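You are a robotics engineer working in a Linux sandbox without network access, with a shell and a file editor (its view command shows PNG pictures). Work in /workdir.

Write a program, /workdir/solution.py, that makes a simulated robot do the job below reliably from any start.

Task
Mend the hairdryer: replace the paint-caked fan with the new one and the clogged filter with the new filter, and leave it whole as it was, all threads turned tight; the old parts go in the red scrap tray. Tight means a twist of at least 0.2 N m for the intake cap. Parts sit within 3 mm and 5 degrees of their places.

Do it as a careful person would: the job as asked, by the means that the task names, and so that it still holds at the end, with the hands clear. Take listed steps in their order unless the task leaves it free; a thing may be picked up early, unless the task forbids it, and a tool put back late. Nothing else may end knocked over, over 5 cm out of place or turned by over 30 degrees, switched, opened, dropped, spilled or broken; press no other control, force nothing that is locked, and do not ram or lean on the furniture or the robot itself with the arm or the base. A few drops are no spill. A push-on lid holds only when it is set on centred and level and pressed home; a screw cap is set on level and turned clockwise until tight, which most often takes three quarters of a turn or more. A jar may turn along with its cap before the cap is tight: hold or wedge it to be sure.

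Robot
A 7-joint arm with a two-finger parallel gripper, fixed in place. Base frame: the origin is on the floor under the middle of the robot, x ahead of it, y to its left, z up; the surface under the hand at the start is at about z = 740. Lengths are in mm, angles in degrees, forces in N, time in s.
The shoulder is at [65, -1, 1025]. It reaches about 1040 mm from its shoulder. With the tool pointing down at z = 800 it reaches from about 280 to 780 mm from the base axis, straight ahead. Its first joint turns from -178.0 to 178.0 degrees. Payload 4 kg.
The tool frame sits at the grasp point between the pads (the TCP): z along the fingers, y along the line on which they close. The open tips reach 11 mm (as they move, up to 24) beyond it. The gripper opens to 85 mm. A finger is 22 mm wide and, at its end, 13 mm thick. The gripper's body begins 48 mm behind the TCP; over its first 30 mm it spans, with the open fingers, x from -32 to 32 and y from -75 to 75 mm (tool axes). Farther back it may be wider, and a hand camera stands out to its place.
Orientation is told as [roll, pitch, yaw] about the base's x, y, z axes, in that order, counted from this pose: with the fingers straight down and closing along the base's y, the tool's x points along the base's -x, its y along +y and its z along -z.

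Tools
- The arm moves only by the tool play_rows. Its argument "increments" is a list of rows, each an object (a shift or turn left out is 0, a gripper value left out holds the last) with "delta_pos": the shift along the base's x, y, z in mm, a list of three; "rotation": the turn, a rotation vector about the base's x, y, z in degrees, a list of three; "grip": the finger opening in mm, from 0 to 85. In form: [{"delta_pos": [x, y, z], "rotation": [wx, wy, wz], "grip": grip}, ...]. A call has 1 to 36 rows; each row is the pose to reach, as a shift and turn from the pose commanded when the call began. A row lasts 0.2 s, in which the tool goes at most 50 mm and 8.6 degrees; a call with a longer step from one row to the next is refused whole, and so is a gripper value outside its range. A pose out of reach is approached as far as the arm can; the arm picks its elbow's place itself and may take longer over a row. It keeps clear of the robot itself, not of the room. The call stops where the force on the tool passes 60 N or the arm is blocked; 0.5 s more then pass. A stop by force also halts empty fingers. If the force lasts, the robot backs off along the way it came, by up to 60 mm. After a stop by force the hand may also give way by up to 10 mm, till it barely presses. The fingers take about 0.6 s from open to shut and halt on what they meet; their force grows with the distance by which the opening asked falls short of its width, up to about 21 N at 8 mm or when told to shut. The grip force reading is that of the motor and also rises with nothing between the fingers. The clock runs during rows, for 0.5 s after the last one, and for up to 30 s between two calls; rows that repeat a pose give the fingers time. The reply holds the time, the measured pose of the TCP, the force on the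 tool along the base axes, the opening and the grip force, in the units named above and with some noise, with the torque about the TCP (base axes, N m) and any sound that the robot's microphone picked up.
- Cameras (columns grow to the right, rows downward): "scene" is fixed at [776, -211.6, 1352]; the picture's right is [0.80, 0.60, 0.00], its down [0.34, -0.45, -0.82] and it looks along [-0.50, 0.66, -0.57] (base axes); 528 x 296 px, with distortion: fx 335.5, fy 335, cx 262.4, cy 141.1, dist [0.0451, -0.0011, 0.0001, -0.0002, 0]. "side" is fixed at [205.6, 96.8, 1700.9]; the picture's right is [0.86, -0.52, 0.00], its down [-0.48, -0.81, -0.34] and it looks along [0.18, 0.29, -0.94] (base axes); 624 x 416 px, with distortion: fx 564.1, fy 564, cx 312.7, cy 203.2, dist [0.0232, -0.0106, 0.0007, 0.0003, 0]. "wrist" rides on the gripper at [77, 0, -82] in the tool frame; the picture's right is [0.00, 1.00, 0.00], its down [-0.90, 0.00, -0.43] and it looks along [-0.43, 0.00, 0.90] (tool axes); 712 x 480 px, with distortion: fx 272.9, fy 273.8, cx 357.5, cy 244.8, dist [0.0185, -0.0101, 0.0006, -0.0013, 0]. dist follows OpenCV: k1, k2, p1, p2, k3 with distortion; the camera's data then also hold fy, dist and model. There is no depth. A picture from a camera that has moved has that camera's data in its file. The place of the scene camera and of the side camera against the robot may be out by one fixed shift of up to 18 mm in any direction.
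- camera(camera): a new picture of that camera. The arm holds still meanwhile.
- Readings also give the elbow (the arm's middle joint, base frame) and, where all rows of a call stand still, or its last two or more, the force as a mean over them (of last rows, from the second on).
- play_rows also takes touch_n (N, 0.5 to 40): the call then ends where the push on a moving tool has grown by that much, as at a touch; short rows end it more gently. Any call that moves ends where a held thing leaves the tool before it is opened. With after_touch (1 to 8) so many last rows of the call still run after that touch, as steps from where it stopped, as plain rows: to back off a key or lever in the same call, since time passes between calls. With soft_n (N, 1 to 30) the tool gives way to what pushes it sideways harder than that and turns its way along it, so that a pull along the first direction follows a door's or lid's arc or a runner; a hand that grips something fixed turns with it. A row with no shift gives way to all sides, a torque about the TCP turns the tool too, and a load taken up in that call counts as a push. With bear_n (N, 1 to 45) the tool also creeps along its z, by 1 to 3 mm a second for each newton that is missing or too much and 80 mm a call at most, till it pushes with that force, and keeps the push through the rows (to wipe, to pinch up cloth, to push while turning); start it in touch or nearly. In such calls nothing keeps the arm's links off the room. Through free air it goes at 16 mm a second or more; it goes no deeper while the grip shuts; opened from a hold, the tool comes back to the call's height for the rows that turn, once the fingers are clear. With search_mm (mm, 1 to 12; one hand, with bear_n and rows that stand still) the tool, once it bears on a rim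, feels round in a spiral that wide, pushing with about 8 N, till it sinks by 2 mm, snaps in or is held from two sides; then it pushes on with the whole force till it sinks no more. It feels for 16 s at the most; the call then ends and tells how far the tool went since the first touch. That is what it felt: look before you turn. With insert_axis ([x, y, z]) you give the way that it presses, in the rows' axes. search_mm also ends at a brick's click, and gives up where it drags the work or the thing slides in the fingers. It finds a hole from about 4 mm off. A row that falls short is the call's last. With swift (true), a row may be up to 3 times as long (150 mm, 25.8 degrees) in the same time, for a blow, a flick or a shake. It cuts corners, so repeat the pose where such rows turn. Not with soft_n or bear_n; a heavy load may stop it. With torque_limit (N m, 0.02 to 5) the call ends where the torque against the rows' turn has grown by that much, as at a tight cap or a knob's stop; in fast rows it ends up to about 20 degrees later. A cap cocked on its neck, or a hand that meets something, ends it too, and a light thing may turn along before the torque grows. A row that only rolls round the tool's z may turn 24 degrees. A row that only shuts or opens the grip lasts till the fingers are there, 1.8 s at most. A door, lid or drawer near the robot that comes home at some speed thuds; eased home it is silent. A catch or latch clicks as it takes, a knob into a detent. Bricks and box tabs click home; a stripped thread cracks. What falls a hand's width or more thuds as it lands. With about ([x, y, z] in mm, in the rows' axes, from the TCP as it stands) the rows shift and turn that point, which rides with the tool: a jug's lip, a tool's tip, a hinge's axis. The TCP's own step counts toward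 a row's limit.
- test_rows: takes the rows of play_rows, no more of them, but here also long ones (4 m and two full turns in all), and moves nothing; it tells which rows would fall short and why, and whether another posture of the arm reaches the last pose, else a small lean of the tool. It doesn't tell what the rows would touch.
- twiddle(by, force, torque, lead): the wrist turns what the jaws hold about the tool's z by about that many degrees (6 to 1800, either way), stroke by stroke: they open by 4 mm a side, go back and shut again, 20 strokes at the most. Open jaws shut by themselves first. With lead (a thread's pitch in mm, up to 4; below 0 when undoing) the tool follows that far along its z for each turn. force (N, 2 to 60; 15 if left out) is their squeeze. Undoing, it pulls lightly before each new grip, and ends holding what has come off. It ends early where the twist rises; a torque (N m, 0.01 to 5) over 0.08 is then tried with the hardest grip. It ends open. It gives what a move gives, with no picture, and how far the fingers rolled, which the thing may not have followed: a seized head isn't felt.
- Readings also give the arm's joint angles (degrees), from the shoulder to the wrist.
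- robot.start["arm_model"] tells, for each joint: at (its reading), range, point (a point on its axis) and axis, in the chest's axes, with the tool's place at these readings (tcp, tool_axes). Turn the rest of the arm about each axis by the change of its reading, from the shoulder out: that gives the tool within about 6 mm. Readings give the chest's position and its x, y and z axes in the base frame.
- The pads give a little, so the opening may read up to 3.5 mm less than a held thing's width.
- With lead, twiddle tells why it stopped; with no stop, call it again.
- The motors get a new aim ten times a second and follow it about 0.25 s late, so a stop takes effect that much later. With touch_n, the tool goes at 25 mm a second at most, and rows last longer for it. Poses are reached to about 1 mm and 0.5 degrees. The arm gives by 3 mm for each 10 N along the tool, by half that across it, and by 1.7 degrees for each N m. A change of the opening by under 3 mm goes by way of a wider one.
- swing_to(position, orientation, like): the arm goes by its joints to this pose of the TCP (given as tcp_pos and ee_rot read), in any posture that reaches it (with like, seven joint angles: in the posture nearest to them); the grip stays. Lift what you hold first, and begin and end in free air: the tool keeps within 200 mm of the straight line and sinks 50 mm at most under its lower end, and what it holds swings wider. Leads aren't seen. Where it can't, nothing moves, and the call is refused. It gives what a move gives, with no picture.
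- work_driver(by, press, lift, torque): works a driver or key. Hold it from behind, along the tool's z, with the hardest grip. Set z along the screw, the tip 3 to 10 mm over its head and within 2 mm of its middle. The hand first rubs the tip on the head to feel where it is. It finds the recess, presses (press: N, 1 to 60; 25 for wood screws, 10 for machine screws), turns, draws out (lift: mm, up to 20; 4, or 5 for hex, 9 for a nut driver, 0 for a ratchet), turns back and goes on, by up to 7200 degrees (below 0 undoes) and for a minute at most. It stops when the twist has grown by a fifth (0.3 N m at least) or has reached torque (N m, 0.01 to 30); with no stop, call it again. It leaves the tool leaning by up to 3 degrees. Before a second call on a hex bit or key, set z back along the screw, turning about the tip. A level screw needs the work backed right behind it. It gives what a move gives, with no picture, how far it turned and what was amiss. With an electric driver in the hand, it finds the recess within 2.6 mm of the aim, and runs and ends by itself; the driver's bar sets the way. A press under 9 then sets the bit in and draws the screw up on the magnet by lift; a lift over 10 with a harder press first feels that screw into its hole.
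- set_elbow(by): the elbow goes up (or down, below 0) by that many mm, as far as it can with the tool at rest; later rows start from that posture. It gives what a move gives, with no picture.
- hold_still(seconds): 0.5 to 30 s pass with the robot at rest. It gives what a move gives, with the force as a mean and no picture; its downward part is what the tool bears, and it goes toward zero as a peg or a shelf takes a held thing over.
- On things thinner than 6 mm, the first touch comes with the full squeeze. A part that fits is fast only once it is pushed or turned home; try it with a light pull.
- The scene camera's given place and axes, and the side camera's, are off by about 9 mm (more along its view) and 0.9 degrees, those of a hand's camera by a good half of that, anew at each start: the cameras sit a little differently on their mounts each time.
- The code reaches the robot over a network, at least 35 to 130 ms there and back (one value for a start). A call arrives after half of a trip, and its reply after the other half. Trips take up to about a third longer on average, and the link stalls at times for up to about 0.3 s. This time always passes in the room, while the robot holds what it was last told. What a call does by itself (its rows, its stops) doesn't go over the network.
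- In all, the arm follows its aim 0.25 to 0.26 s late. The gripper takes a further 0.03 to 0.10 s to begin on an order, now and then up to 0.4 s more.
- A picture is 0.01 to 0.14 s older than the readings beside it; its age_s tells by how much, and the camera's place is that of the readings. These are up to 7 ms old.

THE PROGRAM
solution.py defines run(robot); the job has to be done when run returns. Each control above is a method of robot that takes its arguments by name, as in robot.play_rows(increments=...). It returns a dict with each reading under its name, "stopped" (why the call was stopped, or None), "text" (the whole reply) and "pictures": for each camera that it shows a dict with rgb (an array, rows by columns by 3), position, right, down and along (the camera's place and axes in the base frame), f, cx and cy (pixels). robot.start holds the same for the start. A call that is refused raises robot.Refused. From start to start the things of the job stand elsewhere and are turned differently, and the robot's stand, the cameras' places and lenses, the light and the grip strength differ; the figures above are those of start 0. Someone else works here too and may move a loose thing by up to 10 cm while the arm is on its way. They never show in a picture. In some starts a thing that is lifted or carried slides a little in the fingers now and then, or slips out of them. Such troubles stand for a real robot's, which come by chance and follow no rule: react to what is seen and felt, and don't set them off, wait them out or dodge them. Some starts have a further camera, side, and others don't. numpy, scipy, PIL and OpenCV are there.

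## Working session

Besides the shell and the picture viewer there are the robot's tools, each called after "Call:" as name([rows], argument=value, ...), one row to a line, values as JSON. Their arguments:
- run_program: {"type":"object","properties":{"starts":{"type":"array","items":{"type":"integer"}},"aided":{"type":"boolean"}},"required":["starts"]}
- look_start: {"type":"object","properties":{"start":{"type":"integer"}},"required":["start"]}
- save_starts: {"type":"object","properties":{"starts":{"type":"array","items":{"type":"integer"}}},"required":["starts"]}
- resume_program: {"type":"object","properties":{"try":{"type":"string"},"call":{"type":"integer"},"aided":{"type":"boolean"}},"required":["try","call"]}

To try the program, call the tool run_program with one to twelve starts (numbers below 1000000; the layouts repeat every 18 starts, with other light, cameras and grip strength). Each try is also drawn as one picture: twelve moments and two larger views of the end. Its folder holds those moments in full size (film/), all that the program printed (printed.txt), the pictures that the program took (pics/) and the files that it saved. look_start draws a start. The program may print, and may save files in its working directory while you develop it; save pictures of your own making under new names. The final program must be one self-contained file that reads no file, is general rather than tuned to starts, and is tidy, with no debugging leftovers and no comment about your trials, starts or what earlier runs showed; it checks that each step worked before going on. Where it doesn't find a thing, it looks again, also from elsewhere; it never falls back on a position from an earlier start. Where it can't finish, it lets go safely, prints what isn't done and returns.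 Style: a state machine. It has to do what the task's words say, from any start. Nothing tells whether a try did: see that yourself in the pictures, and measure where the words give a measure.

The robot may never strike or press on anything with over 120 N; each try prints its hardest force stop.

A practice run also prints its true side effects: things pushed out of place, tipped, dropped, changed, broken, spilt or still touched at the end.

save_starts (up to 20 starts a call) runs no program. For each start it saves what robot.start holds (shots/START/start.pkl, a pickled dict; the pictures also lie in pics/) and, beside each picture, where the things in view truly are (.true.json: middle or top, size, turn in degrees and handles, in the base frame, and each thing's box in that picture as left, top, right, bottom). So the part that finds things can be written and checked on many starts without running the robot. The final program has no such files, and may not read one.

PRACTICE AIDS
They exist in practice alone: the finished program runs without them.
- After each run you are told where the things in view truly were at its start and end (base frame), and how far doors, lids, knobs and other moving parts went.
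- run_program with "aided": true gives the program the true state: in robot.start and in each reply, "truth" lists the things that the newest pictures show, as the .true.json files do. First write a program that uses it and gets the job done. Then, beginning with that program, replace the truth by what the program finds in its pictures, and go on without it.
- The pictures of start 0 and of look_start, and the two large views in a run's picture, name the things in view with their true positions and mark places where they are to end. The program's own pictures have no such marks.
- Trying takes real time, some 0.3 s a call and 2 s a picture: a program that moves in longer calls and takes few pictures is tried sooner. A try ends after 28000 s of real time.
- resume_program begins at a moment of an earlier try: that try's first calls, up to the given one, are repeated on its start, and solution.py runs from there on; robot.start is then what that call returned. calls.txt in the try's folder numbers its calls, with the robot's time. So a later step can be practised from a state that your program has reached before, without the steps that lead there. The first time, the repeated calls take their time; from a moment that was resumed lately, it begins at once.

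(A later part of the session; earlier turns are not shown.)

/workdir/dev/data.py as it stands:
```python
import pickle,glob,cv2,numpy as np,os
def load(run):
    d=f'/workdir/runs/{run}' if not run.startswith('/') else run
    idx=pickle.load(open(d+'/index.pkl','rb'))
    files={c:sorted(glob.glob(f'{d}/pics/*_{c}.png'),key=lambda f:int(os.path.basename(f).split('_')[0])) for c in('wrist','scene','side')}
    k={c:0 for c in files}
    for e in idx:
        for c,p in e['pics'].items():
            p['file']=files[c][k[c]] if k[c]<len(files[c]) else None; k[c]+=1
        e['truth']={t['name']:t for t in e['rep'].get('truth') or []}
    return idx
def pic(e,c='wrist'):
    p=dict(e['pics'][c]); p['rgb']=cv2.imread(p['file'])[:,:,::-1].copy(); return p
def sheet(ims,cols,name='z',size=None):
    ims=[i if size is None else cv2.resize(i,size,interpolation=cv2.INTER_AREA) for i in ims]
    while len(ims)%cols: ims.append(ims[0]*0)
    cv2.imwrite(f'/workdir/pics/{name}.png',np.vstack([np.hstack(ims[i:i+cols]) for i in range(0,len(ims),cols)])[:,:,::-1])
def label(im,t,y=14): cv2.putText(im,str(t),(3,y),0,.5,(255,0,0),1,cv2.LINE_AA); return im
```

```bash
cd /workdir && cat src/i_job.py; cat dev/debug.py dev/logrobot.py dev/st.sh dev/sl.sh; tail -3 solution.py
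```

```text
# ---------------------------------------------------------------- the state machine

State = enum.Enum("State", "FIND_BENCH SURVEY NEXT_STEP SEARCH LOCATE GRASP UNSCREW LIFT CARRY FIT_IN TIGHTEN "
                           "SET_DOWN VERIFY FINAL_CHECK RECOVER GIVE_UP REPORT DONE")
Place = enum.Enum("Place", "BOARD TRAY DRYER")

# Hand poses round the holder: to the right, away from the robot, height over the table, wrist turn, lean to the right.
SURVEY_POSES = [(35, -50, 320, 140, 0), (35, -50, 260, 100, 25), (35, -50, 260, 20, -25),
                (-145, -40, 260, 0, 25), (-145, -40, 260, 80, -25), (-145, -40, 260, 140, 0)]
SEARCH_POSES = [(-130, -30, 300, 90, 0), (-130, -30, 300, -70, 0), (150, -30, 300, -70, 0), (150, -30, 300, 90, 0),
                (0, -110, 300, 0, 0), (0, 40, 300, 150, 0), (-320, -30, 340, 90, 0), (330, -30, 340, -70, 0)]

MOST_TROUBLES, MOST_STATES = 7, 120     # for each part


class Repair:
    """Each state is a method that does one step, checks it, and returns the next state."""

    def __init__(self, robot):
        self.robot = robot
        self.arm = Arm(robot)
        self.camera = HandCamera(robot, self.arm)
        self.errors = (Trouble, robot.Refused, ValueError, cv2.error)
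        self.holder = self.bench = None
        self.part = self.place = None       # the step at hand: which part is to go where
        self.held = None                    # the part's frame in the tool's, while the fingers have it
        self.width = 0.0                    # the fingers' opening on it
        self.seating_tries = []
        self.view_from_above = None
        self.troubles, self.states = collections.Counter(), collections.Counter()
        self.given_up = []

    def run(self):
        state = State.FIND_BENCH
        while state is not State.DONE:
            self.states[self.part] += 1
            spent = self.troubles[self.part] > MOST_TROUBLES or self.states[self.part] > MOST_STATES
            if spent and self.part not in self.given_up:
                state = State.GIVE_UP
            try:
                state = getattr(self, state.name.lower())()
            except self.errors as trouble:
                print(f"Trouble in {state.name}: {trouble}")
                self.troubles[self.part] += 1
                state = State.RECOVER

    # -- moving and looking

    def above(self, tool):
        """The pose at a height where the hand, and a part even if it has slid down in it, pass over the dryer."""
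        cap = self.bench.dryer.pos[2] if self.bench else TABLE + 190
        height = cap + (68 if self.held is None else 98) + 0.6 * max(angle_between(tool.z, -UP) - 20, 0)
        return self.arm.within_reach(Frame(np.array([*tool.pos[:2], max(height, tool.pos[2])]), tool.axes))

    def rise(self):
        top = self.above(self.arm.aim)
        if top.pos[2] - self.arm.aim.pos[2] > 10:
            self.arm.move(top, step=25)

    def travel(self, tool, grip=None):
        self.rise()
        goal = self.above(tool)
        if norm(goal.pos - self.arm.aim.pos) > 4 or norm(turn_vector(goal.axes @ self.arm.aim.axes.T)) > 4 or grip:
            self.arm.move(goal, grip=grip)

    def choose(self, options):
        """The best of the options, or None. The more troubles there were with this part, the more the choice varies."""
        troubles = self.troubles[self.part]
        chance = np.random.default_rng(troubles)
        found = list(rated(self.arm, self.bench, self.part, options))
        return min(found, key=lambda pair: pair[1] + 4 * troubles * chance.random())[0] if found else None

    def look_from(self, right, away, height, wrist, lean):
        """A picture from a pose round the holder; after troubles, from a little aside."""
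        troubles, bearing = self.troubles[self.part], self.arm.bearing(self.holder)
        pos = self.holder + (right + 10 * troubles * (-1) ** troubles) * level(bearing - 90) + away * level(bearing)
        pos[2] = TABLE + height
        up = turn(level(bearing) * lean) @ UP
        self.travel(Frame(pos, Frame.standing(pos, up, self.arm.bearing(pos) - 180 + wrist).axes @ TOOL_DOWN), 85)
        return self.camera.look()

    def look_closely(self, place):
        """Pictures of a place from up to three sides."""
        views = []
        for side in (0, 120, 240):
            option = self.choose(close_looks(self.arm, place, self.arm.bearing(place) + 60 + side))
            if option is not None:
                self.travel(option.tool, option.opening)
                self.arm.move(option.tool)
                views.append(self.camera.look())
        return views

    def wide_views(self):
        """Sets of pictures of the room: those at the start, then new ones with the arm swung to either side."""
        if not self.troubles[None]:
            yield [View(picture) for picture in self.robot.start["pictures"].values()]
        first = self.arm.bearing(self.arm.aim.pos)
        for swing in (0, 45, 90, 45, 0, -45, -90, -135):
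            bearing = np.clip(first + swing, -150, 150)
            pos = np.array([*(self.arm.shoulder + 450 * level(bearing))[:2], TABLE + 370])
            self.travel(Frame(pos, turn(UP * (bearing - 60)) @ TOOL_DOWN))
            yield [self.camera.look(), View(self.robot.camera(camera="scene")["pictures"]["scene"])]

    # -- the part at hand

    def plan_grasp(self):
        if fallen(self.part.pose):
            option = self.choose(righting_grasps(self.part))
        else:
            option = self.choose(grasps(self.part, (0,) if self.bench.seated(self.part) else (0, 8, -8, 15, -15, 22, -22, 30, -30)))
        if option is None:
            raise Trouble(f"the hand finds no way to the {self.part.name}")
        return option

    def plan_seating(self):
        """The part's turn on its seat that suits the hand best, or None if it isn't held well enough to be fitted."""
        part, seat = self.part, self.bench.seat(self.part)
        slid = self.held.along(part.kind.hold).pos - UP * part.kind.depth
        if abs(slant(self.held)) > 33 or norm(slid) > 13:
            return None
        option = self.choose(Option(seat.spun(spin) @ self.held.inverse(), self.width + RELEASE, 0)
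                             for spin in range(0, 360, part.kind.spin_step))
        return option and heading((seat.inverse() @ option.tool @ self.held).axes[:, 0])

    def plan_placing(self):
        spots_for = self.bench.tray_spots if self.place is Place.TRAY else self.bench.free_spots
        option = self.choose(placings(self.part, self.held, self.width + RELEASE, spots_for(self.part)))
        if option is None:
            raise Trouble(f"there is no room to set the {self.part.name} down")
        return option

    def look_with_part(self):
        """Measures the part in the fingers, where it may have slid and turned.
        Returns the view of what lies past it, and whether the measure is good."""
        part, view = self.part, self.camera.look()
        if self.arm.opening < 4:
            raise Trouble(f"the {part.name} has left the fingers")
        far = [Frame(self.held.pos + [x, 0, z], turn(Y * swing) @ self.held.axes)
               for x, z, swing in box((-12, 0, 12), (0, 12, 24), range(-60, 61, 20))]
        for guesses, leeway, tries in (([self.held], [2, 1, 3, 0.7, 1], 6), ([self.held], [5, 1.5, 9, 3, 12], 20),
                                       (far, [6, 1.5, 6, 3, 10], 2)):
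            fit = fit_shape(part.shape, [view], [view.tool @ guess for guess in guesses],
                            [*leeway, min(part.kind.spin_leeway, 4)], tries, axes=view.tool.axes)
            if fit.score >= SURE_IN_HAND:
                self.held = view.tool.inverse() @ fit.frame
                break
        past = view.behind((view.tool @ self.held).points(solid * 1.1) for solid in part.solids)
        return past, fit.score >= SURE_IN_HAND

    def held_height(self):
        return self.bench.height_over_seat(self.part, self.arm.tool @ self.held)

    def open_fingers(self):
        if self.held is not None:
            self.part.pose, self.held = self.arm.tool @ self.held, None
        self.arm.grip(min(max(self.width + RELEASE, self.arm.opening), 85))

    def let_go(self):
        self.open_fingers()
        way = self.bench.dryer.z if self.bench.on_dryer(self.part) else UP
        self.arm.move(self.arm.aim.shifted(way * 45), step=12)

    # -- states

    def find_bench(self):
        for views in self.wide_views():
            self.holder = find_holder(views)
            if self.holder is not None:
                return State.SURVEY
        raise Trouble("the dryer in its holder was not found")

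    def survey(self):
        views = [self.look_from(*pose) for pose in SURVEY_POSES]
        self.bench = Bench(views, self.camera.calibrate(views), self.holder)
        return State.NEXT_STEP

    def next_step(self):
        """Finds the first part that isn't where it is to end, or one that has to come off the dryer before."""
        bench = self.bench
        order = [part for part in (bench.old_filter, bench.old_fan, bench.new_fan, bench.new_filter, bench.cap)
                 if part not in self.given_up]
        self.part = next((part for part in order if part.pose is None), None)
        if self.part is not None:
            return State.SEARCH
        self.part = next((part for part in order if not bench.done(part)), None)
        if self.part is None:
            return State.FINAL_CHECK
        self.place = Place.TRAY if self.part.scrap else Place.DRYER
        outermost = bench.outermost()
        if (bench.on_dryer(self.part) or not self.part.scrap) and outermost in bench.parts[:bench.parts.index(self.part)]:
            self.part, self.place = outermost, Place.TRAY if outermost.scrap else Place.BOARD
        return State.LOCATE

    def search(self):
        """Looks over the bench from several places for a lost part, and closely at what might be it."""
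        part, bench, examined = self.part, self.bench, []
        for pose in sorted(SEARCH_POSES, key=lambda pose: abs(pose[0] - self.side_of_hand())):
            view = self.look_from(*pose)
            fits = [bench.best_stance(part, [view], place, tries=2) for place in bench.likely_places(part, [view])]
            places = [fit.frame.pos for fit in sorted(fits, key=lambda fit: -fit.score) if fit.score > SURE][:2]
            if bench.find_on_dryer(part, [view]):
                return State.NEXT_STEP
            for place in places:
                if all(norm(place - other) > 20 for other in examined):
                    examined.append(place)
                    views = [view] + self.look_closely(place)
                    if bench.believe(part, bench.best_stance(part, views, np.array([*place[:2], bench.floor]), tries=5)):
                        return State.NEXT_STEP
        raise Trouble(f"the {part.name} was not found")

    def side_of_hand(self):
        return np.dot(self.arm.aim.pos - self.holder, level(self.arm.bearing(self.holder) - 90))

    def locate(self):
        """Goes over the part and sees whether it is there."""
        part, bench = self.part, self.bench
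        expected, option = part.pose, self.plan_grasp()
        self.travel(option.tool, option.opening)
        view = self.view_from_above = self.camera.look()
        if bench.on_dryer(part):
            bench.follow_dryer(view)
            found = bench.find_on_dryer(part, [view])
        else:
            found = bench.follow(part, [view]) or bench.find_standing(part, [view])
        if not found:
            part.pose = None
            return State.SEARCH
        if bench.seated(part) and part.kind is FAN:
            bench.shaft_spin = wrap(heading((bench.dryer.inverse() @ part.pose).axes[:, 0]), part.kind.spin_step)
        if bench.seated(part) and self.place is Place.DRYER and part is not bench.cap:
            part.fitted = True
            return State.NEXT_STEP
        return State.GRASP if norm(part.pose.pos - expected.pos) < 12 else State.LOCATE

    def grasp(self):
        """Lowers the fingers round the part and closes them. A loose part is watched on the way, as it may be moved."""
        part, bench, arm = self.part, self.bench, self.arm
        loose = not bench.on_dryer(part)
        if bench.seated(part):
            part.pose = Frame(bench.seat(part).pos, tip_over(part.pose.z, bench.dryer.z) @ part.pose.axes)
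        if loose:
            option = self.plan_grasp()
            self.travel(option.tool, option.opening)
            arm.move(option.tool.shifted(UP * 48))
            before, view = part.pose, self.camera.look()
            if not bench.follow(part, [view]) or norm(part.pose.pos - before.pos) > 8:
                bench.find_standing(part, [view])
                return State.LOCATE
            bench.follow(part, [self.view_from_above, view])
        option, way = self.plan_grasp(), UP if loose else bench.dryer.z
        if norm(turn_vector(option.tool.axes @ arm.aim.axes.T)) > 30:
            self.travel(option.tool)
        arm.move(option.tool.shifted(way * 38), grip=option.opening)
        if arm.feel(-way * 38, push=5, step=5) and norm(arm.tool.pos - option.tool.pos) > 5:
            raise Trouble(f"the fingers met something on the way to the {part.name}")
        arm.line_up(option.tool, 0.8)
        if loose:
            before = part.pose
            if not bench.follow(part, [self.camera.look()], (3, 3, 1.5, 1.5, 1.5)) or norm(part.pose.pos - before.pos) > 3:
                return State.LOCATE
        self.width, part.fitted = option.width, False
        if abs(arm.grip(0) - self.width) > 4.5:
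            raise Trouble(f"the fingers did not close on the {part.name}")
        held = arm.tool.inverse() @ part.pose
        self.held = Frame(held.pos * [1, 0, 1], held.axes)
        self.seating_tries = list(SEATING_TRIES)
        if not loose:
            bench.dryer_views = []
        return State.UNSCREW if part is bench.cap and not loose else State.LIFT

    def unscrew(self):
        held, self.held = self.held, None
        for _ in range(3):
            stopped = self.arm.twiddle(by=-1000, lead=-THREAD_PITCH, force=20)
            if "come off" in stopped and abs(self.arm.opening - self.width) < 4.5:
                self.held = held
                return State.LIFT
        raise Trouble("the cap did not come off its thread")

    def lift(self):
        part, arm = self.part, self.arm
        if self.bench.on_dryer(part):
            if arm.feel(self.bench.dryer.z * max(part.kind.entry + 5 - self.held_height(), 5), push=4, step=4):
                self.open_fingers()
                raise Trouble(f"the {part.name} does not lift off freely")
        else:
            arm.move(arm.aim.shifted(UP * 30), step=10)
        part.pose = None
        return State.CARRY if self.place is Place.DRYER else State.SET_DOWN

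    def carry(self):
        """Brings the held part over the dryer. If it lies badly in the fingers, it is set down for a new grip."""
        spin = self.plan_seating()
        if spin is None:
            return State.SET_DOWN
        self.travel(self.bench.seat(self.part).spun(spin) @ self.held.inverse())
        return State.FIT_IN

    def fit_in(self):
        """Lowers the held part onto the dryer. Where it catches, it is lifted and tried a little to the side."""
        part, kind, bench, arm = self.part, self.part.kind, self.bench, self.arm
        x, y, twist = self.seating_tries.pop(0)
        for _ in range(2):
            view, measured = self.look_with_part()
            spin = self.plan_seating()
            if not measured or spin is None:
                raise Trouble(f"the {part.name} has shifted too far in the fingers")
            if not bench.follow_dryer(view):
                raise Trouble("the dryer is not seen in its holder")
            seat = bench.seat(part).nudged([x, y, 0, 0, 0, spin + twist * (kind is FAN)])
            goal = seat @ self.held.inverse()
            hover = goal.shifted(seat.z * (kind.entry + 4))
            if norm(hover.pos - arm.tool.pos) > 3 or norm(turn_vector(hover.axes @ arm.tool.axes.T)) > 2:
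                arm.move(hover, step=5, touch_n=6)
            arm.line_up(hover)
        stretches = [3, 4] + [10] * int(kind.entry / 10)
        arm.creep(goal, -seat.z, stretches + [kind.entry + 9 - sum(stretches)])
        bench.dryer_views = []
        self.look_with_part()
        height = self.held_height()
        if height < kind.slack + kind.thread:
            if part is bench.cap:
                return State.TIGHTEN
            self.let_go()
            return State.VERIFY
        arm.move(arm.aim.shifted(seat.z * max(kind.entry + 14 - height, 5)), step=4)
        if not self.seating_tries:
            raise Trouble(f"the {part.name} does not go onto its seat")
        return State.FIT_IN

    def tighten(self):
        """Turns the cap tight, with the tool on the thread's axis."""
        arm, dryer = self.arm, self.bench.dryer
        cap = self.part.pose = arm.tool @ self.held
        self.held = None
        centred = Frame(dryer.along(dryer.local(cap.pos)[2] + CAP.hold).pos, tip_over(arm.tool.z, -dryer.z) @ arm.tool.axes)
        if norm((centred.pos - arm.tool.pos)[:2]) > 1.8 or angle_between(centred.z, arm.tool.z) > 2:
            self.open_fingers()
            arm.move(centred, step=3)
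            arm.line_up(centred)
        for _ in range(3):
            if "torque asked" in arm.twiddle(by=900, lead=THREAD_PITCH, torque=CAP_TORQUE, force=20):
                self.let_go()
                return State.VERIFY
        raise Trouble("the cap did not get tight")

    def set_down(self):
        """Sets the held part down: in the tray if it is to go there, or else on a free spot of the board."""
        part, bench, arm = self.part, self.bench, self.arm
        option = self.plan_placing()
        for _ in range(3):
            self.travel(option.tool)
            view, measured = self.look_with_part()
            if self.place is Place.TRAY and not bench.follow_tray(view):
                raise Trouble("the tray is not in sight")
            for other in bench.parts:
                if other.pose is not None and not bench.on_dryer(other) and norm((other.pose.pos - arm.aim.pos)[:2]) < 200:
                    if not bench.follow(other, [view]):
                        bench.find_standing(other, [view])
            option = self.plan_placing()
            if norm((option.tool.pos - arm.aim.pos)[:2]) < 60:
                break
        self.travel(option.tool)
        arm.move(option.tool.shifted(UP * 45), step=25)
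        surface = part.lowest(option.tool @ self.held)
        if not (arm.feel(-UP * 35, push=3, step=5) or arm.feel(-UP * 25, push=2.5, step=2)):
            raise Trouble(f"the {part.name} met no surface")
        if arm.tool.pos[2] - option.tool.pos[2] > 9:
            if self.look_with_part()[1] and part.lowest(arm.tool @ self.held) > surface + 9:
                raise Trouble(f"something is in the way of the {part.name}")
        self.let_go()
        return State.VERIFY

    def verify(self):
        """Sees where the part is that was let go."""
        part, bench = self.part, self.bench
        view = self.camera.look()
        if bench.on_dryer(part):
            part.pose = bench.seat(part)
            bench.follow_dryer(view)
            if not bench.find_on_dryer(part, [view]) or not bench.seated(part):
                raise Trouble(f"the {part.name} does not sit home")
            part.fitted = True
        elif not bench.follow(part, [view]) or fallen(part.pose):
            part.pose = None
        return State.NEXT_STEP

    def final_check(self):
        """Looks into the tray once more."""
        bench = self.bench
        option = self.choose(close_looks(self.arm, bench.tray.pos, heading(bench.tray.axes[:, 0])))
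        self.travel(option.tool if option else Frame(bench.tray.pos, self.arm.aim.axes), 85)
        view = self.camera.look()
        bench.follow_tray(view)
        scrap = [part for part in bench.parts if part.scrap and part not in self.given_up]
        for part in scrap:
            if not bench.follow(part, [view]):
                part.pose = None
        return State.REPORT if all(map(bench.in_tray, scrap)) else State.NEXT_STEP

    def recover(self):
        """Gets the hand clear and free. What was fitted last may have been knocked, so it is looked at again."""
        arm, bench = self.arm, self.bench
        arm.rest(1.0)
        arm.aim = arm.tool
        if bench is None:
            return State.FIND_BENCH
        if bench.outermost() not in (None, bench.cap):
            bench.outermost().fitted = False
        if self.held is not None:
            self.part.pose = None
            if arm.opening > 4:
                self.rise()
                return State.SET_DOWN
            self.held = None
        self.open_fingers()
        self.rise()
        return State.NEXT_STEP

    def give_up(self):
        """Lets go of the part at a surface. Goes on with the rest if it is only scrap that is out of the way."""
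        part, bench, arm = self.part, self.bench, self.arm
        self.given_up.append(part)
        arm.aim = arm.tool
        if self.held is not None and arm.opening > 4:
            with contextlib.suppress(*self.errors):
                for place, _ in bench.free_spots(part)[:1]:
                    self.travel(Frame(place, tip_over(arm.aim.z, -UP) @ arm.aim.axes))
            with contextlib.suppress(*self.errors):
                arm.feel(-UP * (arm.aim.pos[2] - TABLE), push=3, step=5)
        with contextlib.suppress(*self.errors):
            self.open_fingers()
            self.rise()
        return State.NEXT_STEP if part is not None and part.scrap and not bench.on_dryer(part) else State.REPORT

    def report(self):
        if self.bench is None:
            print("Not done: the dryer and the tray were not made out, and nothing was touched.")
        elif all(map(self.bench.done, self.bench.parts)):
            print("The dryer has its new fan and filter, its cap is tight, and the old parts lie in the tray.")
        else:
            print("Not done: " + "; ".join(f"the {part.name} is not " + ("in the tray" if part.scrap else "fitted")
                                           for part in self.bench.parts if not self.bench.done(part)))
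        return State.DONE


def run(robot):
    Repair(robot).run()


# ---- development instrumentation
import time as _t
INJECT=None
def run(robot):
    robot=LogRobot(robot); log=robot.log
    np.set_printoptions(precision=1,suppress=True,linewidth=200)
    R=Repair(robot); g=globals(); fs=g['fit_shape']
    def names(shape):
        b=R.bench
        if shape is TRAY_SHAPE: return 'tray'
        for p in (b.parts if b else []):
            if shape is p.shape: return p.name
        return 'dryer' if shape[-1] is BODY_SHAPE[-1] else '?'
    def show(w,n,f,nv):
        t=robot.truth.get(n)
        log('    fit',w,n,'v%d'%nv,'%.2f'%f.score,f.count,f.frame.pos,'tilt %.1f/%.0f'%(angle_between(f.frame.z,UP),heading(f.frame.z)),'ch',f.change,('TRUE %s %s'%(t['centre'],t['tilt']) if t and 'centre' in t else ''))
    def fit_logged(shape,views,*a,**k):
        f=fs(shape,views,*a,**k); w=_stack()
        if w!='best_stance' and (f.score>.3 or w!='find_standing'): show(w,names(shape),f,len(views))
        return f
    def _stack():
        import sys; f=sys._getframe(2)
        while f.f_code.co_name.startswith('<'): f=f.f_back
        return f.f_code.co_name
    g['fit_shape']=fit_logged
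    bs=Bench.best_stance
    def bs2(b,part,views,*a,**k):
        f=bs(b,part,views,*a,**k)
        if f.score>.3 or len(views)>1: show('stance',part.name,f,len(views))
        return f
    Bench.best_stance=bs2
    for st in State:
        if st is State.DONE: continue
        def wrapit(fn,name):
            def w():
                robot.tag=name+(' '+R.part.name if R.part else ''); log('==',robot.tag,'call',robot.n,'cpu %.0f'%_t.process_time())
                try:
                    if INJECT: INJECT(R,name,log)
                    return fn()
                except Exception as e:
                    log('!! ',repr(e)[:300])
                    if not isinstance(e,Trouble):
                        import traceback; log(traceback.format_exc())
                    raise
            return w
        setattr(R,st.name.lower(),wrapit(getattr(R,st.name.lower()),st.name))
    hs=Bench.height_over_seat
    def h2(b,part,p):
        h=hs(b,part,p); log('    height',round(h,1),'off',b.seat(part).local(p.pos)[:2]); return h
    Bench.height_over_seat=h2
    try: R.run()
    finally: print('calls',robot.n,'pics',len(robot.index),'t',R.arm.reply['clock'],'cpu %.0f'%_t.process_time())
import pickle as _pk, time as _time
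class LogRobot:
    """development wrapper: logs every call and indexes the pictures"""
    def __init__(s,r):
        s._r=r; s.start=r.start; s.Refused=r.Refused; s.n=0; s.truth={}; s.tag=''; s.index=[]; s.seen=set(); s.f=open('log.txt','w'); s.all=open('replies.pkl','wb'); s._save('start',{},r.start)
        s._keep(r.start,'start')
    def _save(s,name,k,rep):
        if isinstance(rep,dict): rep={a:({c:{x:y for x,y in p.items() if x!='rgb'} for c,p in b.items()} if a=='pictures' and b else b) for a,b in rep.items()}
        _pk.dump((name,k,rep),s.all); s.all.flush()
    def log(s,*a): print(*a,file=s.f,flush=True)
    def _keep(s,rep,name):
        for t in rep.get('truth') or []: s.truth[t['name']]=t
        if 'tcp_pos' in rep: s.last={k:v for k,v in rep.items() if k not in('pictures','truth')}
        if 'truth' in rep: s.seen={t['name'] for t in rep['truth']}
        if rep.get('pictures'):
            s.index.append({'last':getattr(s,'last',None),'call':s.n,'tag':s.tag,'rep':{k:v for k,v in rep.items() if k!='pictures'},'pics':{c:{k:v for k,v in p.items() if k!='rgb'} for c,p in rep['pictures'].items()}})
            pass
    def __getattr__(s,name):
        fn=getattr(s._r,name)
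        def call(**k):
            try: rep=fn(**k)
            except s.Refused as e: s.log('REFUSED',name,e); s._save(name,k,str(e)); raise
            s.n+=1; s._keep(rep,name); s._save(name,k,rep)
            extra=[l for l in rep['text'].split('\n') if not l.startswith(('clock','tcp_pos','ee_rot','force:','wrist_torque','gripper_width','finger_force','joint angles','elbow','chest','joints allow','taken','mean force'))]
            arg={a:(len(b) if a=='increments' else b) for a,b in k.items()}
            if name=='camera': s.log(s.n,'CAM',k['camera'],len(s.index)-1,s.tag)
            elif 'tcp_pos' in rep: s.log(s.n,name[:4],str(list(arg.values()) if name=='play_rows' and len(arg)==1 else arg).replace('increments','n'),f"t={rep['clock']} p={rep['tcp_pos']} r={rep['ee_rot']} F={rep.get('mean force',rep['force'])} w={rep['gripper_width']} j4={rep['joint angles'][3]} j7={rep['joint angles'][6]}",' | '.join(e[:110] for e in extra))
            else: s.log(s.n,name,rep['text'])
            return rep
        return call
for d in /workdir/runs/$1*; do echo "$(basename $d): $(grep '^==\|^!!' $d/log.txt | awk '{printf "%s ",($1=="!!")?"!!":$2}' | sed 's/FIND_BENCH SURVEY NEXT_STEP //; s/LOCATE GRASP UNSCREW LIFT SET_DOWN VERIFY NEXT_STEP/./; s/LOCATE GRASP LIFT SET_DOWN VERIFY NEXT_STEP/./g; s/LOCATE GRASP LIFT CARRY FIT_IN \(TIGHTEN \)*VERIFY NEXT_STEP/+/g; s/LOCATE GRASP LIFT/LGL/g; s/NEXT_STEP/>/g; s/FINAL_CHECK REPORT/end/')"; done
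# show log: sl.sh run 'start pattern' nlines
grep -v ' CAM ' /workdir/runs/$1/log.txt | grep -m1 -A$3 -- "$2" | sed 's/stopped: stopped in row/STOP/; s/the force on the tool changed by as much as was asked.*/touch/; s/, /,/g' | cut -c1-170
        log('## dropped from',height,lean)
        raise Trouble('injected drop')
DROP_PARTS=("new fan","new filter","intake cap","clogged filter","paint-caked fan"); DROP_HEIGHT=(90,220); DROP_LEAN=(10,45)
```

Call:
run_program(starts=[0,2], aided=true)

```text
start 0: the program ran to its end; ended at 1893 s after 589 calls; force stops 0; side effects: td old filter was dropped, not set down; picture: runs/017_start0/film.png
truly, at the start (base frame, mm): new fan middle [325.0, 561.0, 759.0], turned -1.0 degrees; new filter middle [195.0, 518.0, 762.0], turned -135.0 degrees; intake cap middle [379.0, 346.0, 901.0], turned -45.0 degrees; clogged filter middle [379.0, 346.0, 903.0], turned -45.0 degrees; red scrap tray top [536.0, 189.0, 750.0], turned -45.0 degrees; travel hairdryer middle [415.0, 310.0, 833.0], turned -45.0 degrees; iron holder middle [398.0, 327.0, 803.0], turned -45.0 degrees; repair board middle [402.0, 324.0, 743.0], turned -45.0 degrees
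truly, at the end (base frame, mm): new fan middle [380.0, 347.0, 904.0], turned -105.0 degrees; new filter middle [285.0, 383.0, 764.0], turned 33.0 degrees; intake cap middle [220.0, 395.0, 770.0], turned -83.0 degrees; paint-caked fan middle [515.0, 168.0, 763.0], turned 60.0 degrees; clogged filter middle [311.0, 522.0, 764.0], turned -135.0 degrees; red scrap tray top [536.0, 189.0, 750.0], turned -45.0 degrees; travel hairdryer middle [416.0, 310.0, 833.0], turned -45.0 degrees; iron holder middle [398.0, 327.0, 803.0], turned -45.0 degrees; repair board middle [402.0, 324.0, 743.0], turned -45.0 degrees; hairdryer leaflet middle [566.0, 572.0, 873.0], turned -38.0 degrees; scrap tray middle [536.0, 189.0, 757.0], turned -45.0 degrees
Trouble in SET_DOWN: injected drop
Trouble in SEARCH: a move fell short
Trouble in LOCATE: the hand finds no way to the clogged filter
Trouble in LOCATE: the hand finds no way to the clogged filter
Trouble in LOCATE: the hand finds no way to the clogged filter
Trouble in LOCATE: the hand finds no way to the clogged filter
Trouble in LOCATE: the hand finds no way to the clogged filter
Trouble in LOCATE: the hand finds no way to the clogged filter
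Trouble in SET_DOWN: injected drop
Trouble in GRASP: the fingers met something on the way to the new fan
Trouble in GRASP: the fingers met something on the way to the new fan
Trouble in GRASP: the fingers met something on the way to the new fan
Trouble in CARRY: injected drop
Trouble in GRASP: the fingers met something on the way to the new fan
Trouble in CARRY: injected drop
Trouble in SEARCH: a move fell short
Not done: the intake cap is not fitted; the new filter is not fitted; the clogged filter is not in the tray; the new fan is not fitted
calls 589 pics 192 t 1893.0 cpu 894

start 2: the program ran to its end; ended at 4979 s after 1766 calls; force stops 0; side effects: td filter on the floor; td old filter was dropped, not set down; picture: runs/017_start2/film.png
truly, at the start (base frame, mm): new fan middle [187.0, 465.0, 759.0], turned 53.0 degrees; new filter middle [260.0, 595.0, 764.0], turned -61.0 degrees; intake cap middle [309.0, 488.0, 901.0], turned -45.0 degrees; clogged filter middle [309.0, 488.0, 903.0], turned -45.0 degrees; red scrap tray top [465.0, 331.0, 750.0], turned -45.0 degrees; scrap tray middle [465.0, 331.0, 757.0], turned -45.0 degrees; travel hairdryer middle [345.0, 452.0, 833.0], turned -45.0 degrees; iron holder middle [327.0, 469.0, 803.0], turned -45.0 degrees
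truly, at the end (base frame, mm): new fan middle [310.0, 487.0, 904.0], turned -105.0 degrees; new filter middle [-453.0, 1430.0, 24.0], turned 106.0 degrees; intake cap middle [148.0, 569.0, 770.0], turned -98.0 degrees; paint-caked fan middle [442.0, 311.0, 763.0], turned -80.0 degrees; clogged filter middle [399.0, 641.0, 764.0], turned -143.0 degrees; red scrap tray top [465.0, 331.0, 750.0], turned -45.0 degrees; travel hairdryer middle [345.0, 452.0, 833.0], turned -45.0 degrees; iron holder middle [327.0, 469.0, 803.0], turned -45.0 degrees; repair board middle [331.0, 465.0, 743.0], turned -45.0 degrees; hairdryer leaflet middle [510.0, 684.0, 873.0], turned -51.0 degrees; scrap tray middle [465.0, 331.0, 757.0], turned -45.0 degrees
Trouble in SET_DOWN: injected drop
Trouble in SET_DOWN: injected drop
Trouble in CARRY: injected drop
Trouble in CARRY: injected drop
Trouble in SEARCH: the new filter was not found
Not done: the intake cap is not fitted; the new filter is not fitted; the clogged filter is not in the tray; the new fan is not fitted
calls 1766 pics 539 t 4978.5 cpu 2017
```

View /workdir/runs/017_start0/film.png

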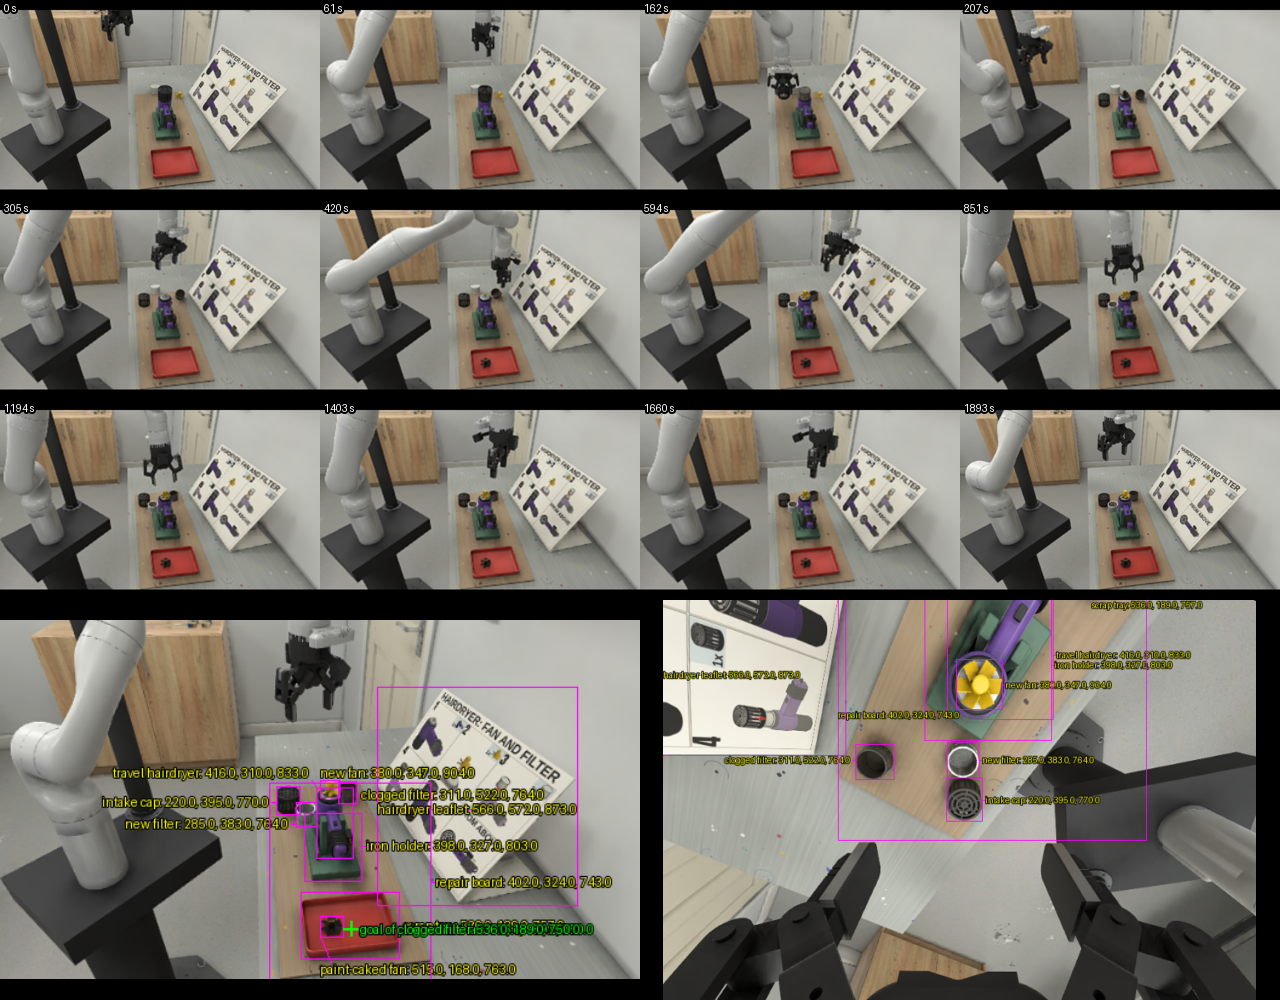

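```bash
cd /workdir && sh dev/st.sh 017 | cut -c1-2500; sh dev/sl.sh 017_start0 '## dropped' 60
```

```text
017_start0: SEARCH > . LGL SET_DOWN !! RECOVER > SEARCH !! RECOVER > SEARCH > LOCATE !! RECOVER > LOCATE !! RECOVER > LOCATE !! RECOVER > LOCATE !! RECOVER > LOCATE !! RECOVER > LOCATE !! GIVE_UP > LGL SET_DOWN !! RECOVER > SEARCH > . LOCATE GRASP !! RECOVER > LOCATE GRASP !! RECOVER > LOCATE GRASP !! RECOVER > LGL CARRY !! RECOVER > SEARCH > LOCATE GRASP !! RECOVER > + LGL CARRY !! RECOVER > SEARCH !! RECOVER > SEARCH > LOCATE SEARCH > LOCATE SEARCH > LOCATE SEARCH > LOCATE SEARCH > LOCATE SEARCH > LOCATE SEARCH > LOCATE SEARCH > LOCATE SEARCH > LOCATE SEARCH > LOCATE SEARCH > LOCATE SEARCH > LOCATE SEARCH > LOCATE SEARCH > LOCATE SEARCH > LOCATE SEARCH > LOCATE SEARCH > LOCATE SEARCH > LOCATE SEARCH > LOCATE SEARCH > LOCATE SEARCH > LOCATE SEARCH > LOCATE SEARCH > LOCATE SEARCH > LOCATE SEARCH > LOCATE SEARCH > LOCATE SEARCH > LOCATE SEARCH > LOCATE SEARCH > LOCATE SEARCH > LOCATE SEARCH > LOCATE SEARCH > LOCATE SEARCH > LOCATE SEARCH > LOCATE SEARCH > LOCATE SEARCH > LOCATE SEARCH GIVE_UP REPORT 
017_start2: . LGL SET_DOWN !! RECOVER > SEARCH > LOCATE SEARCH > LOCATE SEARCH > LOCATE SEARCH > LOCATE SEARCH > LOCATE SEARCH > LOCATE SEARCH > LOCATE SEARCH > LOCATE SEARCH > LOCATE SEARCH > LOCATE SEARCH > LOCATE SEARCH > LOCATE SEARCH > LOCATE SEARCH > LOCATE SEARCH > LOCATE SEARCH > LOCATE SEARCH > LOCATE SEARCH > LOCATE SEARCH > LOCATE SEARCH > LOCATE SEARCH > LOCATE SEARCH > LOCATE SEARCH > LOCATE SEARCH > LOCATE SEARCH > LOCATE SEARCH > LOCATE SEARCH > LOCATE SEARCH > LOCATE SEARCH > LOCATE SEARCH > LOCATE SEARCH > LOCATE SEARCH > LOCATE SEARCH > LOCATE SEARCH > LOCATE SEARCH > LOCATE SEARCH > LOCATE SEARCH > LOCATE SEARCH > LOCATE GIVE_UP > LGL SET_DOWN !! RECOVER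 > SEARCH > . LGL CARRY !! RECOVER > SEARCH > + LGL CARRY !! RECOVER > SEARCH !! RECOVER > SEARCH > LOCATE SEARCH > LOCATE SEARCH > LOCATE SEARCH > LOCATE SEARCH > LOCATE SEARCH > LOCATE SEARCH > LOCATE SEARCH > LOCATE SEARCH > LOCATE SEARCH > LOCATE SEARCH > LOCATE SEARCH > LOCATE SEARCH > LOCATE SEARCH > LOCATE SEARCH > LOCATE SEARCH > LOCATE SEARCH > LOCATE SEARCH > LOCATE SEARCH > LOCATE SEARCH > LOCATE SEARCH > LOCATE SEARCH > LOCATE SEARCH > LOCATE SEARCH > LOCATE SEARCH > LOCATE SEARCH > LOCATE SEARCH > LOCATE SEARCH > LOCATE SEARCH > LOCATE SEARCH > LOCATE SEARCH > LOCATE SEARCH > LOCATE SEARCH > LOCATE SEARCH > LOCATE SEARCH > LOCATE SEARCH > LOCATE SEARCH > LOCATE GIVE_UP REPORT 
## dropped from 135.21835108122855 15.89443020009113
!!  Trouble('injected drop')
== RECOVER clogged filter call 57 cpu 40
58 hold {'seconds': 1.0} t=193.8 p=[300.0,458.1,881.4] r=[4.1,15.3,-97.6] F=[0.06,0.23,0.15] w=0.1 j4=103.2 j7=-4.1 
59 play [1] t=195.0 p=[300.0,458.1,881.4] r=[4.1,15.3,-97.6] F=[0.23,0.06,-0.2] w=58.0 j4=103.2 j7=-4.1 
60 play [4] t=196.4 p=[299.9,458.0,970.0] r=[4.1,15.3,-97.6] F=[0.0,0.6,-0.9] w=58.0 j4=95.4 j7=2.3 
== NEXT_STEP clogged filter call 60 cpu 40
== SEARCH clogged filter call 60 cpu 40
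61 play [11] t=199.2 p=[282.1,402.8,1040.8] r=[0.3,0.1,-28.6] F=[-0.5,0.3,0.2] w=85.2 j4=80.0 j7=67.8 
    fit stance clogged filter v1 0.44 30 [501.7 530.9 771.3] tilt 86.3/36 ch [-0.8 -5.9  0.  -0.1 -3.7  0. ] TRUE [339.0,538.0,775.0] 141
    fit stance clogged filter v1 0.54 56 [343.7 537.  764.9] tilt 6.2/-140 ch [ 3.  -1.1  0.5  3.9 -4.7  0. ] TRUE [339.0,538.0,775.0] 141
    fit stance clogged filter v1 0.31 81 [ 43.7 240.4 770.4] tilt 66.1/-92 ch [  0.1   0.6   0.1 -15.2 -24.2  -0. ] TRUE [339.0,538.0,775.0] 141
    fit stance clogged filter v1 0.62 30 [-46.2 178.5 771.3] tilt 91.0/29 ch [ -0.8  -2.1   0.6 -29.    1.   -0. ] TRUE [339.0,538.0,775.0] 141
    fit stance clogged filter v1 0.32 34 [459.7 128.3 771.6] tilt 89.4/-134 ch [-1.1  0.7 -1.3 -9.8 -0.6 -0. ] TRUE [339.0,538.0,775.0] 141
    fit stance clogged filter v1 0.42 64 [136.2 283.7 764.6] tilt 21.3/98 ch [ -2.    0.6   0.2 -21.1  -2.9   0. ] TRUE [339.0,538.0,775.0] 141
    fit find_on_dryer clogged filter v1 0.43 72 [377.8 345.7 901.6] tilt 1.7/-45 ch [-0.3 -0.2 -1.6 -0.1 -0.   0. ] TRUE [339.0,538.0,775.0] 141
    fit find_on_dryer clogged filter v1 0.49 75 [374.9 345.3 913.4] tilt 14.3/-3 ch [-2.5 -2.5 -0.9 -9.5  9.1  0. ] TRUE [339.0,538.0,775.0] 141
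63 play [19] t=207.3 p=[24.5,201.4,975.7] r=[-0.1,0.3,-164.9] F=[0.4,0.2,0.2] w=85.2 j4=127.7 j7=-57.0 out of reach,approached as far as the arm can: row 18 (row 18: the 
!!  Trouble('a move fell short')
== RECOVER clogged filter call 63 cpu 43
64 hold {'seconds': 1.0} t=208.9 p=[24.7,201.5,975.8] r=[0.0,0.2,-164.8] F=[-0.03,-0.5,0.04] w=85.2 j4=127.7 j7=-56.9 
65 play [1] t=209.7 p=[24.7,201.6,975.9] r=[-0.1,0.2,-164.8] F=[0.03,0.42,-0.1] w=85.2 j4=127.7 j7=-56.9 
== NEXT_STEP clogged filter call 65 cpu 43
== SEARCH clogged filter call 65 cpu 43
66 play [17] t=213.7 p=[303.7,380.2,1040.9] r=[-0.3,-0.3,-32.3] F=[0.6,-0.3,0.3] w=85.2 j4=81.1 j7=70.5 
    fit stance clogged filter v1 0.58 36 [491.8 538.5 762.3] tilt 172.1/-69 ch [ 3.9  2.9  3.   7.4 -2.8  0. ] TRUE [339.0,538.0,775.0] 141
    fit stance clogged filter v1 0.58 66 [340.1 540.6 769.8] tilt 106.9/-9 ch [ 0.7  2.5 -0.6  8.9 16.9  0. ] TRUE [339.0,538.0,775.0] 141
    fit stance clogged filter v1 0.30 80 [ 59.3 237.5 770.4] tilt 67.8/-92 ch [  0.1   1.2   0.2 -15.4 -22.5  -0. ] TRUE [339.0,538.0,775.0] 141
    fit stance clogged filter v1 0.38 31 [442.7 221.6 768.7] tilt 88.7/-140 ch [ 1.8 -1.1 -0.2 -4.  -1.3  0. ] TRUE [339.0,538.0,775.0] 141
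    fit stance clogged filter v1 0.50 71 [140.3 337.2 771.8] tilt 87.2/-44 ch [-1.3 -2.4 -1.8  8.4 -2.8 -0. ] TRUE [339.0,538.0,775.0] 141
    fit find_on_dryer clogged filter v1 0.42 74 [377.7 345.8 901.8] tilt 1.7/-43 ch [-0.5 -0.2 -1.4 -0.1  0.   0. ] TRUE [339.0,538.0,775.0] 141
    fit find_on_dryer clogged filter v1 0.42 76 [380.2 341.5 909.3] tilt 9.1/12 ch [ 4.1 -1.6  1.2 -7.6  3.4  0. ] TRUE [339.0,538.0,775.0] 141
68 play [21] t=222.9 p=[456.0,469.2,986.1] r=[0.0,-0.5,165.1] F=[-0.3,0.2,-0.3] w=85.2 j4=48.1 j7=-67.0 
69 play [7] t=224.9 p=[508.5,498.2,968.8] r=[0.0,-0.1,111.0] F=[-0.5,-0.5,0.2] w=85.2 j4=26.3 j7=-116.0 
70 play [3] t=226.1 p=[507.2,498.7,882.8] r=[-0.1,-0.1,111.2] F=[-0.1,0.4,1.0] w=85.2 j4=40.9 j7=-116.3 
72 play [4] t=227.7 p=[509.0,498.7,967.1] r=[0.0,-0.1,111.2] F=[0.3,0.2,-1.2] w=85.2 j4=26.5 j7=-116.2 
73 play [17] t=231.7 p=[509.9,561.0,968.5] r=[0.1,11.8,-128.7] F=[-0.9,-0.9,0.5] w=85.2 j4=35.1 j7=-4.4 
74 play [1] t=232.6 p=[510.1,561.5,941.8] r=[0.0,11.8,-128.8] F=[-0.1,-0.4,-1.0] w=85.2 j4=39.2 j7=-5.0 
76 play [2] t=233.8 p=[509.2,562.3,967.1] r=[0.0,11.8,-128.8] F=[0.3,0.0,0.5] w=85.2 j4=35.3 j7=-4.6 
77 play [17] t=237.8 p=[448.4,545.9,969.1] r=[0.0,-0.4,-8.5] F=[0.1,0.1,0.7] w=85.2 j4=25.9 j7=110.2 
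78 play [3] t=239.0 p=[447.9,546.7,881.5] r=[-0.1,-0.4,-8.8] F=[0.7,-0.3,1.0] w=85.2 j4=39.8 j7=105.8 
    fit stance clogged filter v4 0.49 139 [496.2 541.3 751.6] tilt 4.2/-131 ch [  4.4   2.8 -12.8   3.2  -2.8  -0. ] TRUE [339.0,538.0,775.0] 141
== NEXT_STEP clogged filter call 79 cpu 51
== LOCATE clogged filter call 79 cpu 51
!!  Trouble('the hand finds no way to the clogged filter')
== RECOVER clogged filter call 79 cpu 51
80 hold {'seconds': 1.0} t=243.7 p=[448.0,546.7,881.5] r=[-0.1,-0.4,-8.7] F=[-0.12,0.12,0.27] w=85.2 j4=39.8 j7=105.8 
81 play [1] t=244.5 p=[448.0,546.7,881.5] r=[-0.1,-0.4,-8.7] F=[-0.03,0.01,-0.25] w=85.2 j4=39.8 j7=105.8 
82 play [4] t=245.9 p=[447.8,544.9,967.5] r=[0.0,-0.3,-8.7] F=[0.5,-0.2,-0.2] w=85.2 j4=26.8 j7=109.3 
== NEXT_STEP clogged filter call 82 cpu 51
== LOCATE clogged filter call 82 cpu 51
!!  Trouble('the hand finds no way to the clogged filter')
== RECOVER clogged filter call 82 cpu 51
83 hold {'seconds': 1.0} t=248.0 p=[448.2,544.9,967.5] r=[-0.1,-0.4,-8.7] F=[-0.17,0.12,0.0] w=85.2 j4=26.5 j7=109.4 
84 play [1] t=248.8 p=[448.2,544.9,967.5] r=[-0.1,-0.4,-8.7] F=[0.08,0.26,-0.23] w=85.2 j4=26.5 j7=109.4 
== NEXT_STEP clogged filter call 84 cpu 51
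== LOCATE clogged filter call 84 cpu 51
!!  Trouble('the hand finds no way to the clogged filter')
== RECOVER clogged filter call 84 cpu 52
85 hold {'seconds': 1.0} t=250.7 p=[448.2,544.9,967.5] r=[-0.1,-0.4,-8.7] F=[0.17,0.07,-0.16] w=85.2 j4=26.5 j7=109.4 
86 play [1] t=251.5 p=[448.2,544.9,967.5] r=[-0.1,-0.4,-8.7] F=[-0.08,0.47,0.21] w=85.2 j4=26.5 j7=109.4 
```

```bash
cd /workdir && cat dev/replay.py; grep -n '^==\|^!!\|^##' runs/017_start0/log.txt | sed -n '1,8p;95,125p'
```

```text
"""offline replay of a logged run: R,rob=replay(run,upto_call)"""
import pickle,glob,os,cv2,numpy as np,sys
from data import sheet,label
G={'__name__':'sol'}
import types; _m=types.ModuleType('sol'); sys.modules['sol']=_m; G=_m.__dict__
exec(compile(''.join(open(f).read() for f in sorted(glob.glob('/workdir/src/[a-i]_*.py'))),'sol','exec'),G)
globals().update({k:v for k,v in G.items() if not k.startswith('__')})
np.set_printoptions(precision=2,suppress=True,linewidth=200)
class Stop(BaseException): pass
class Refused(Exception): pass
def rundir(run): return glob.glob(f'/workdir/runs/{run}*')[0]
def replies(run):
    d=rundir(run); f=open(d+'/replies.pkl','rb'); out=[]
    while True:
        try: out.append(pickle.load(f))
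        except EOFError: break
    files={c:sorted(glob.glob(f'{d}/pics/*_{c}.png'),key=lambda f:int(os.path.basename(f).split('_')[0])) for c in('wrist','scene','side')}
    k={c:0 for c in files}
    for n,a,r in out:
        if isinstance(r,dict):
            for c,p in (r.get('pictures') or {}).items(): p['file']=files[c][k[c]] if k[c]<len(files[c]) else None; k[c]+=1
    return out
def withrgb(r):
    for p in (r.get('pictures') or {}).values():
        if 'rgb' not in p: p['rgb']=cv2.imread(p['file'])[:,:,::-1].copy()
    return r
class Replay:
    Refused=Refused
    def __init__(s,run,upto):
        s.L=replies(run); s.start=withrgb(s.L[0][2]); s.i=0; s.n=0; s.upto=upto; s.truth={}
    def __getattr__(s,name):
        def call(**k):
            if s.n>=s.upto or s.i+1>=len(s.L): raise Stop()
            s.i+=1; n,a,r=s.L[s.i]
            if n!=name: print('diverged at',s.n,n,name); raise Stop()
            if isinstance(r,str): raise Refused(r)
            s.n+=1
            for t in r.get('truth') or []: s.truth[t['name']]=t
            return withrgb(r)
        return call
def replay(run,upto):
    rob=Replay(run,upto); R=Repair(rob); R.views=[]
    lk=R.camera.look
    def look():
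        v=lk(); v.n=rob.n; v.truth=dict(rob.truth); R.views.append(v); return v
    R.camera.look=look
    try: R.run()
    except Stop: pass
    return R,rob
def crop(v,c,half,out=260):
    p=v.project(c); s=half*v.focal[0]/norm(c-v.frame.pos)*1.1; k=out/(2*s)
    M=np.array([[k,0,out/2-k*p[0]],[0,k,out/2-k*p[1]]])
    return cv2.warpAffine(v.rgb,M,(out,out),flags=cv2.INTER_CUBIC),M
def draw(v,layers,F,half,out=300,c=None,gain=1):
    im,M=crop(v,F.pos if c is None else c,half,out); im=np.clip(im*float(gain),0,255).astype(np.uint8)
    P,N,Cu=visible_edges(layers,F,v,2.5)
    if len(P):
        px=v.project(F.points(P)); o,cl=nearest_edges(v,px,N,Cu,1.8)
        for p,ok in zip(px@M[:,:2].T+M[:,2],cl*np.exp(-o**2)): cv2.circle(im,tuple(np.round(p*8).astype(int)),8,(0,255,0) if ok>.4 else (255,0,0),-1,cv2.LINE_AA,3)
    return im
def blind(v):
    im=v.rgb.copy()
    for o in v.blind: cv2.polylines(im,[np.round(o.corners).astype(np.int32)],True,(0,255,255),1)
    return im
def collect(run,upto=9999):
    """replays a run and returns all its fit_shape calls"""
    rob=Replay(run,upto); R=Repair(rob); fs=G['fit_shape']; out=[]
    def name(shape):
        if shape is TRAY_SHAPE: return 'tray'
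        if shape is CAP_SHAPE: return 'intake cap'
        if shape is FILTER_SHAPE: return 'new filter'
        for p in (R.bench.parts if R.bench else []):
            if shape is p.shape: return p.name
        return 'dryer' if shape[-1] is BODY_SHAPE[-1] else 'new fan'
    def rec(shape,views,*a,**k):
        f=fs(shape,views,*a,**k); fr=sys._getframe(1)
        while fr.f_code.co_name.startswith('<'): fr=fr.f_back
        out.append(dict(run=run,n=rob.n,name=name(shape),where=fr.f_code.co_name,shape=shape,views=list(views),a=a,k=k,fit=f,truth=rob.truth.get(name(shape)))); return f
    G['fit_shape']=rec
    try: R.run()
    except Stop: pass
    G['fit_shape']=fs
    return out,R
1:== FIND_BENCH call 0 cpu 1
2:== SURVEY call 0 cpu 1
19:== NEXT_STEP call 12 cpu 21
20:== SEARCH new filter call 12 cpu 21
39:== NEXT_STEP new filter call 26 cpu 34
40:== LOCATE intake cap call 26 cpu 34
47:== GRASP intake cap call 29 cpu 35
51:== UNSCREW intake cap call 32 cpu 35
395:== RECOVER new fan call 221 cpu 115
399:== NEXT_STEP new fan call 224 cpu 115
400:== LOCATE new fan call 224 cpu 115
404:== GRASP new fan call 226 cpu 116
418:== LIFT new fan call 236 cpu 117
420:== CARRY new fan call 237 cpu 117
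423:== FIT_IN new fan call 239 cpu 117
450:== VERIFY new fan call 257 cpu 119
455:== NEXT_STEP new fan call 258 cpu 119
456:== LOCATE new filter call 258 cpu 119
460:== GRASP new filter call 260 cpu 120
472:== LIFT new filter call 268 cpu 121
474:== CARRY new filter call 269 cpu 121
481:## dropped from 184.17885286059337 36.57157328157756
482:!!  Trouble('injected drop')
483:== RECOVER new filter call 275 cpu 121
487:== NEXT_STEP new filter call 278 cpu 121
488:== SEARCH new filter call 278 cpu 121
527:!!  Trouble('a move fell short')
528:== RECOVER new filter call 300 cpu 150
531:== NEXT_STEP new filter call 302 cpu 150
532:== SEARCH new filter call 302 cpu 150
566:== NEXT_STEP new filter call 321 cpu 178
567:== LOCATE new filter call 321 cpu 178
574:== SEARCH new filter call 323 cpu 179
586:== NEXT_STEP new filter call 327 cpu 194
587:== LOCATE new filter call 327 cpu 194
594:== SEARCH new filter call 329 cpu 196
608:== NEXT_STEP new filter call 333 cpu 212
609:== LOCATE new filter call 333 cpu 212
616:== SEARCH new filter call 335 cpu 213
```

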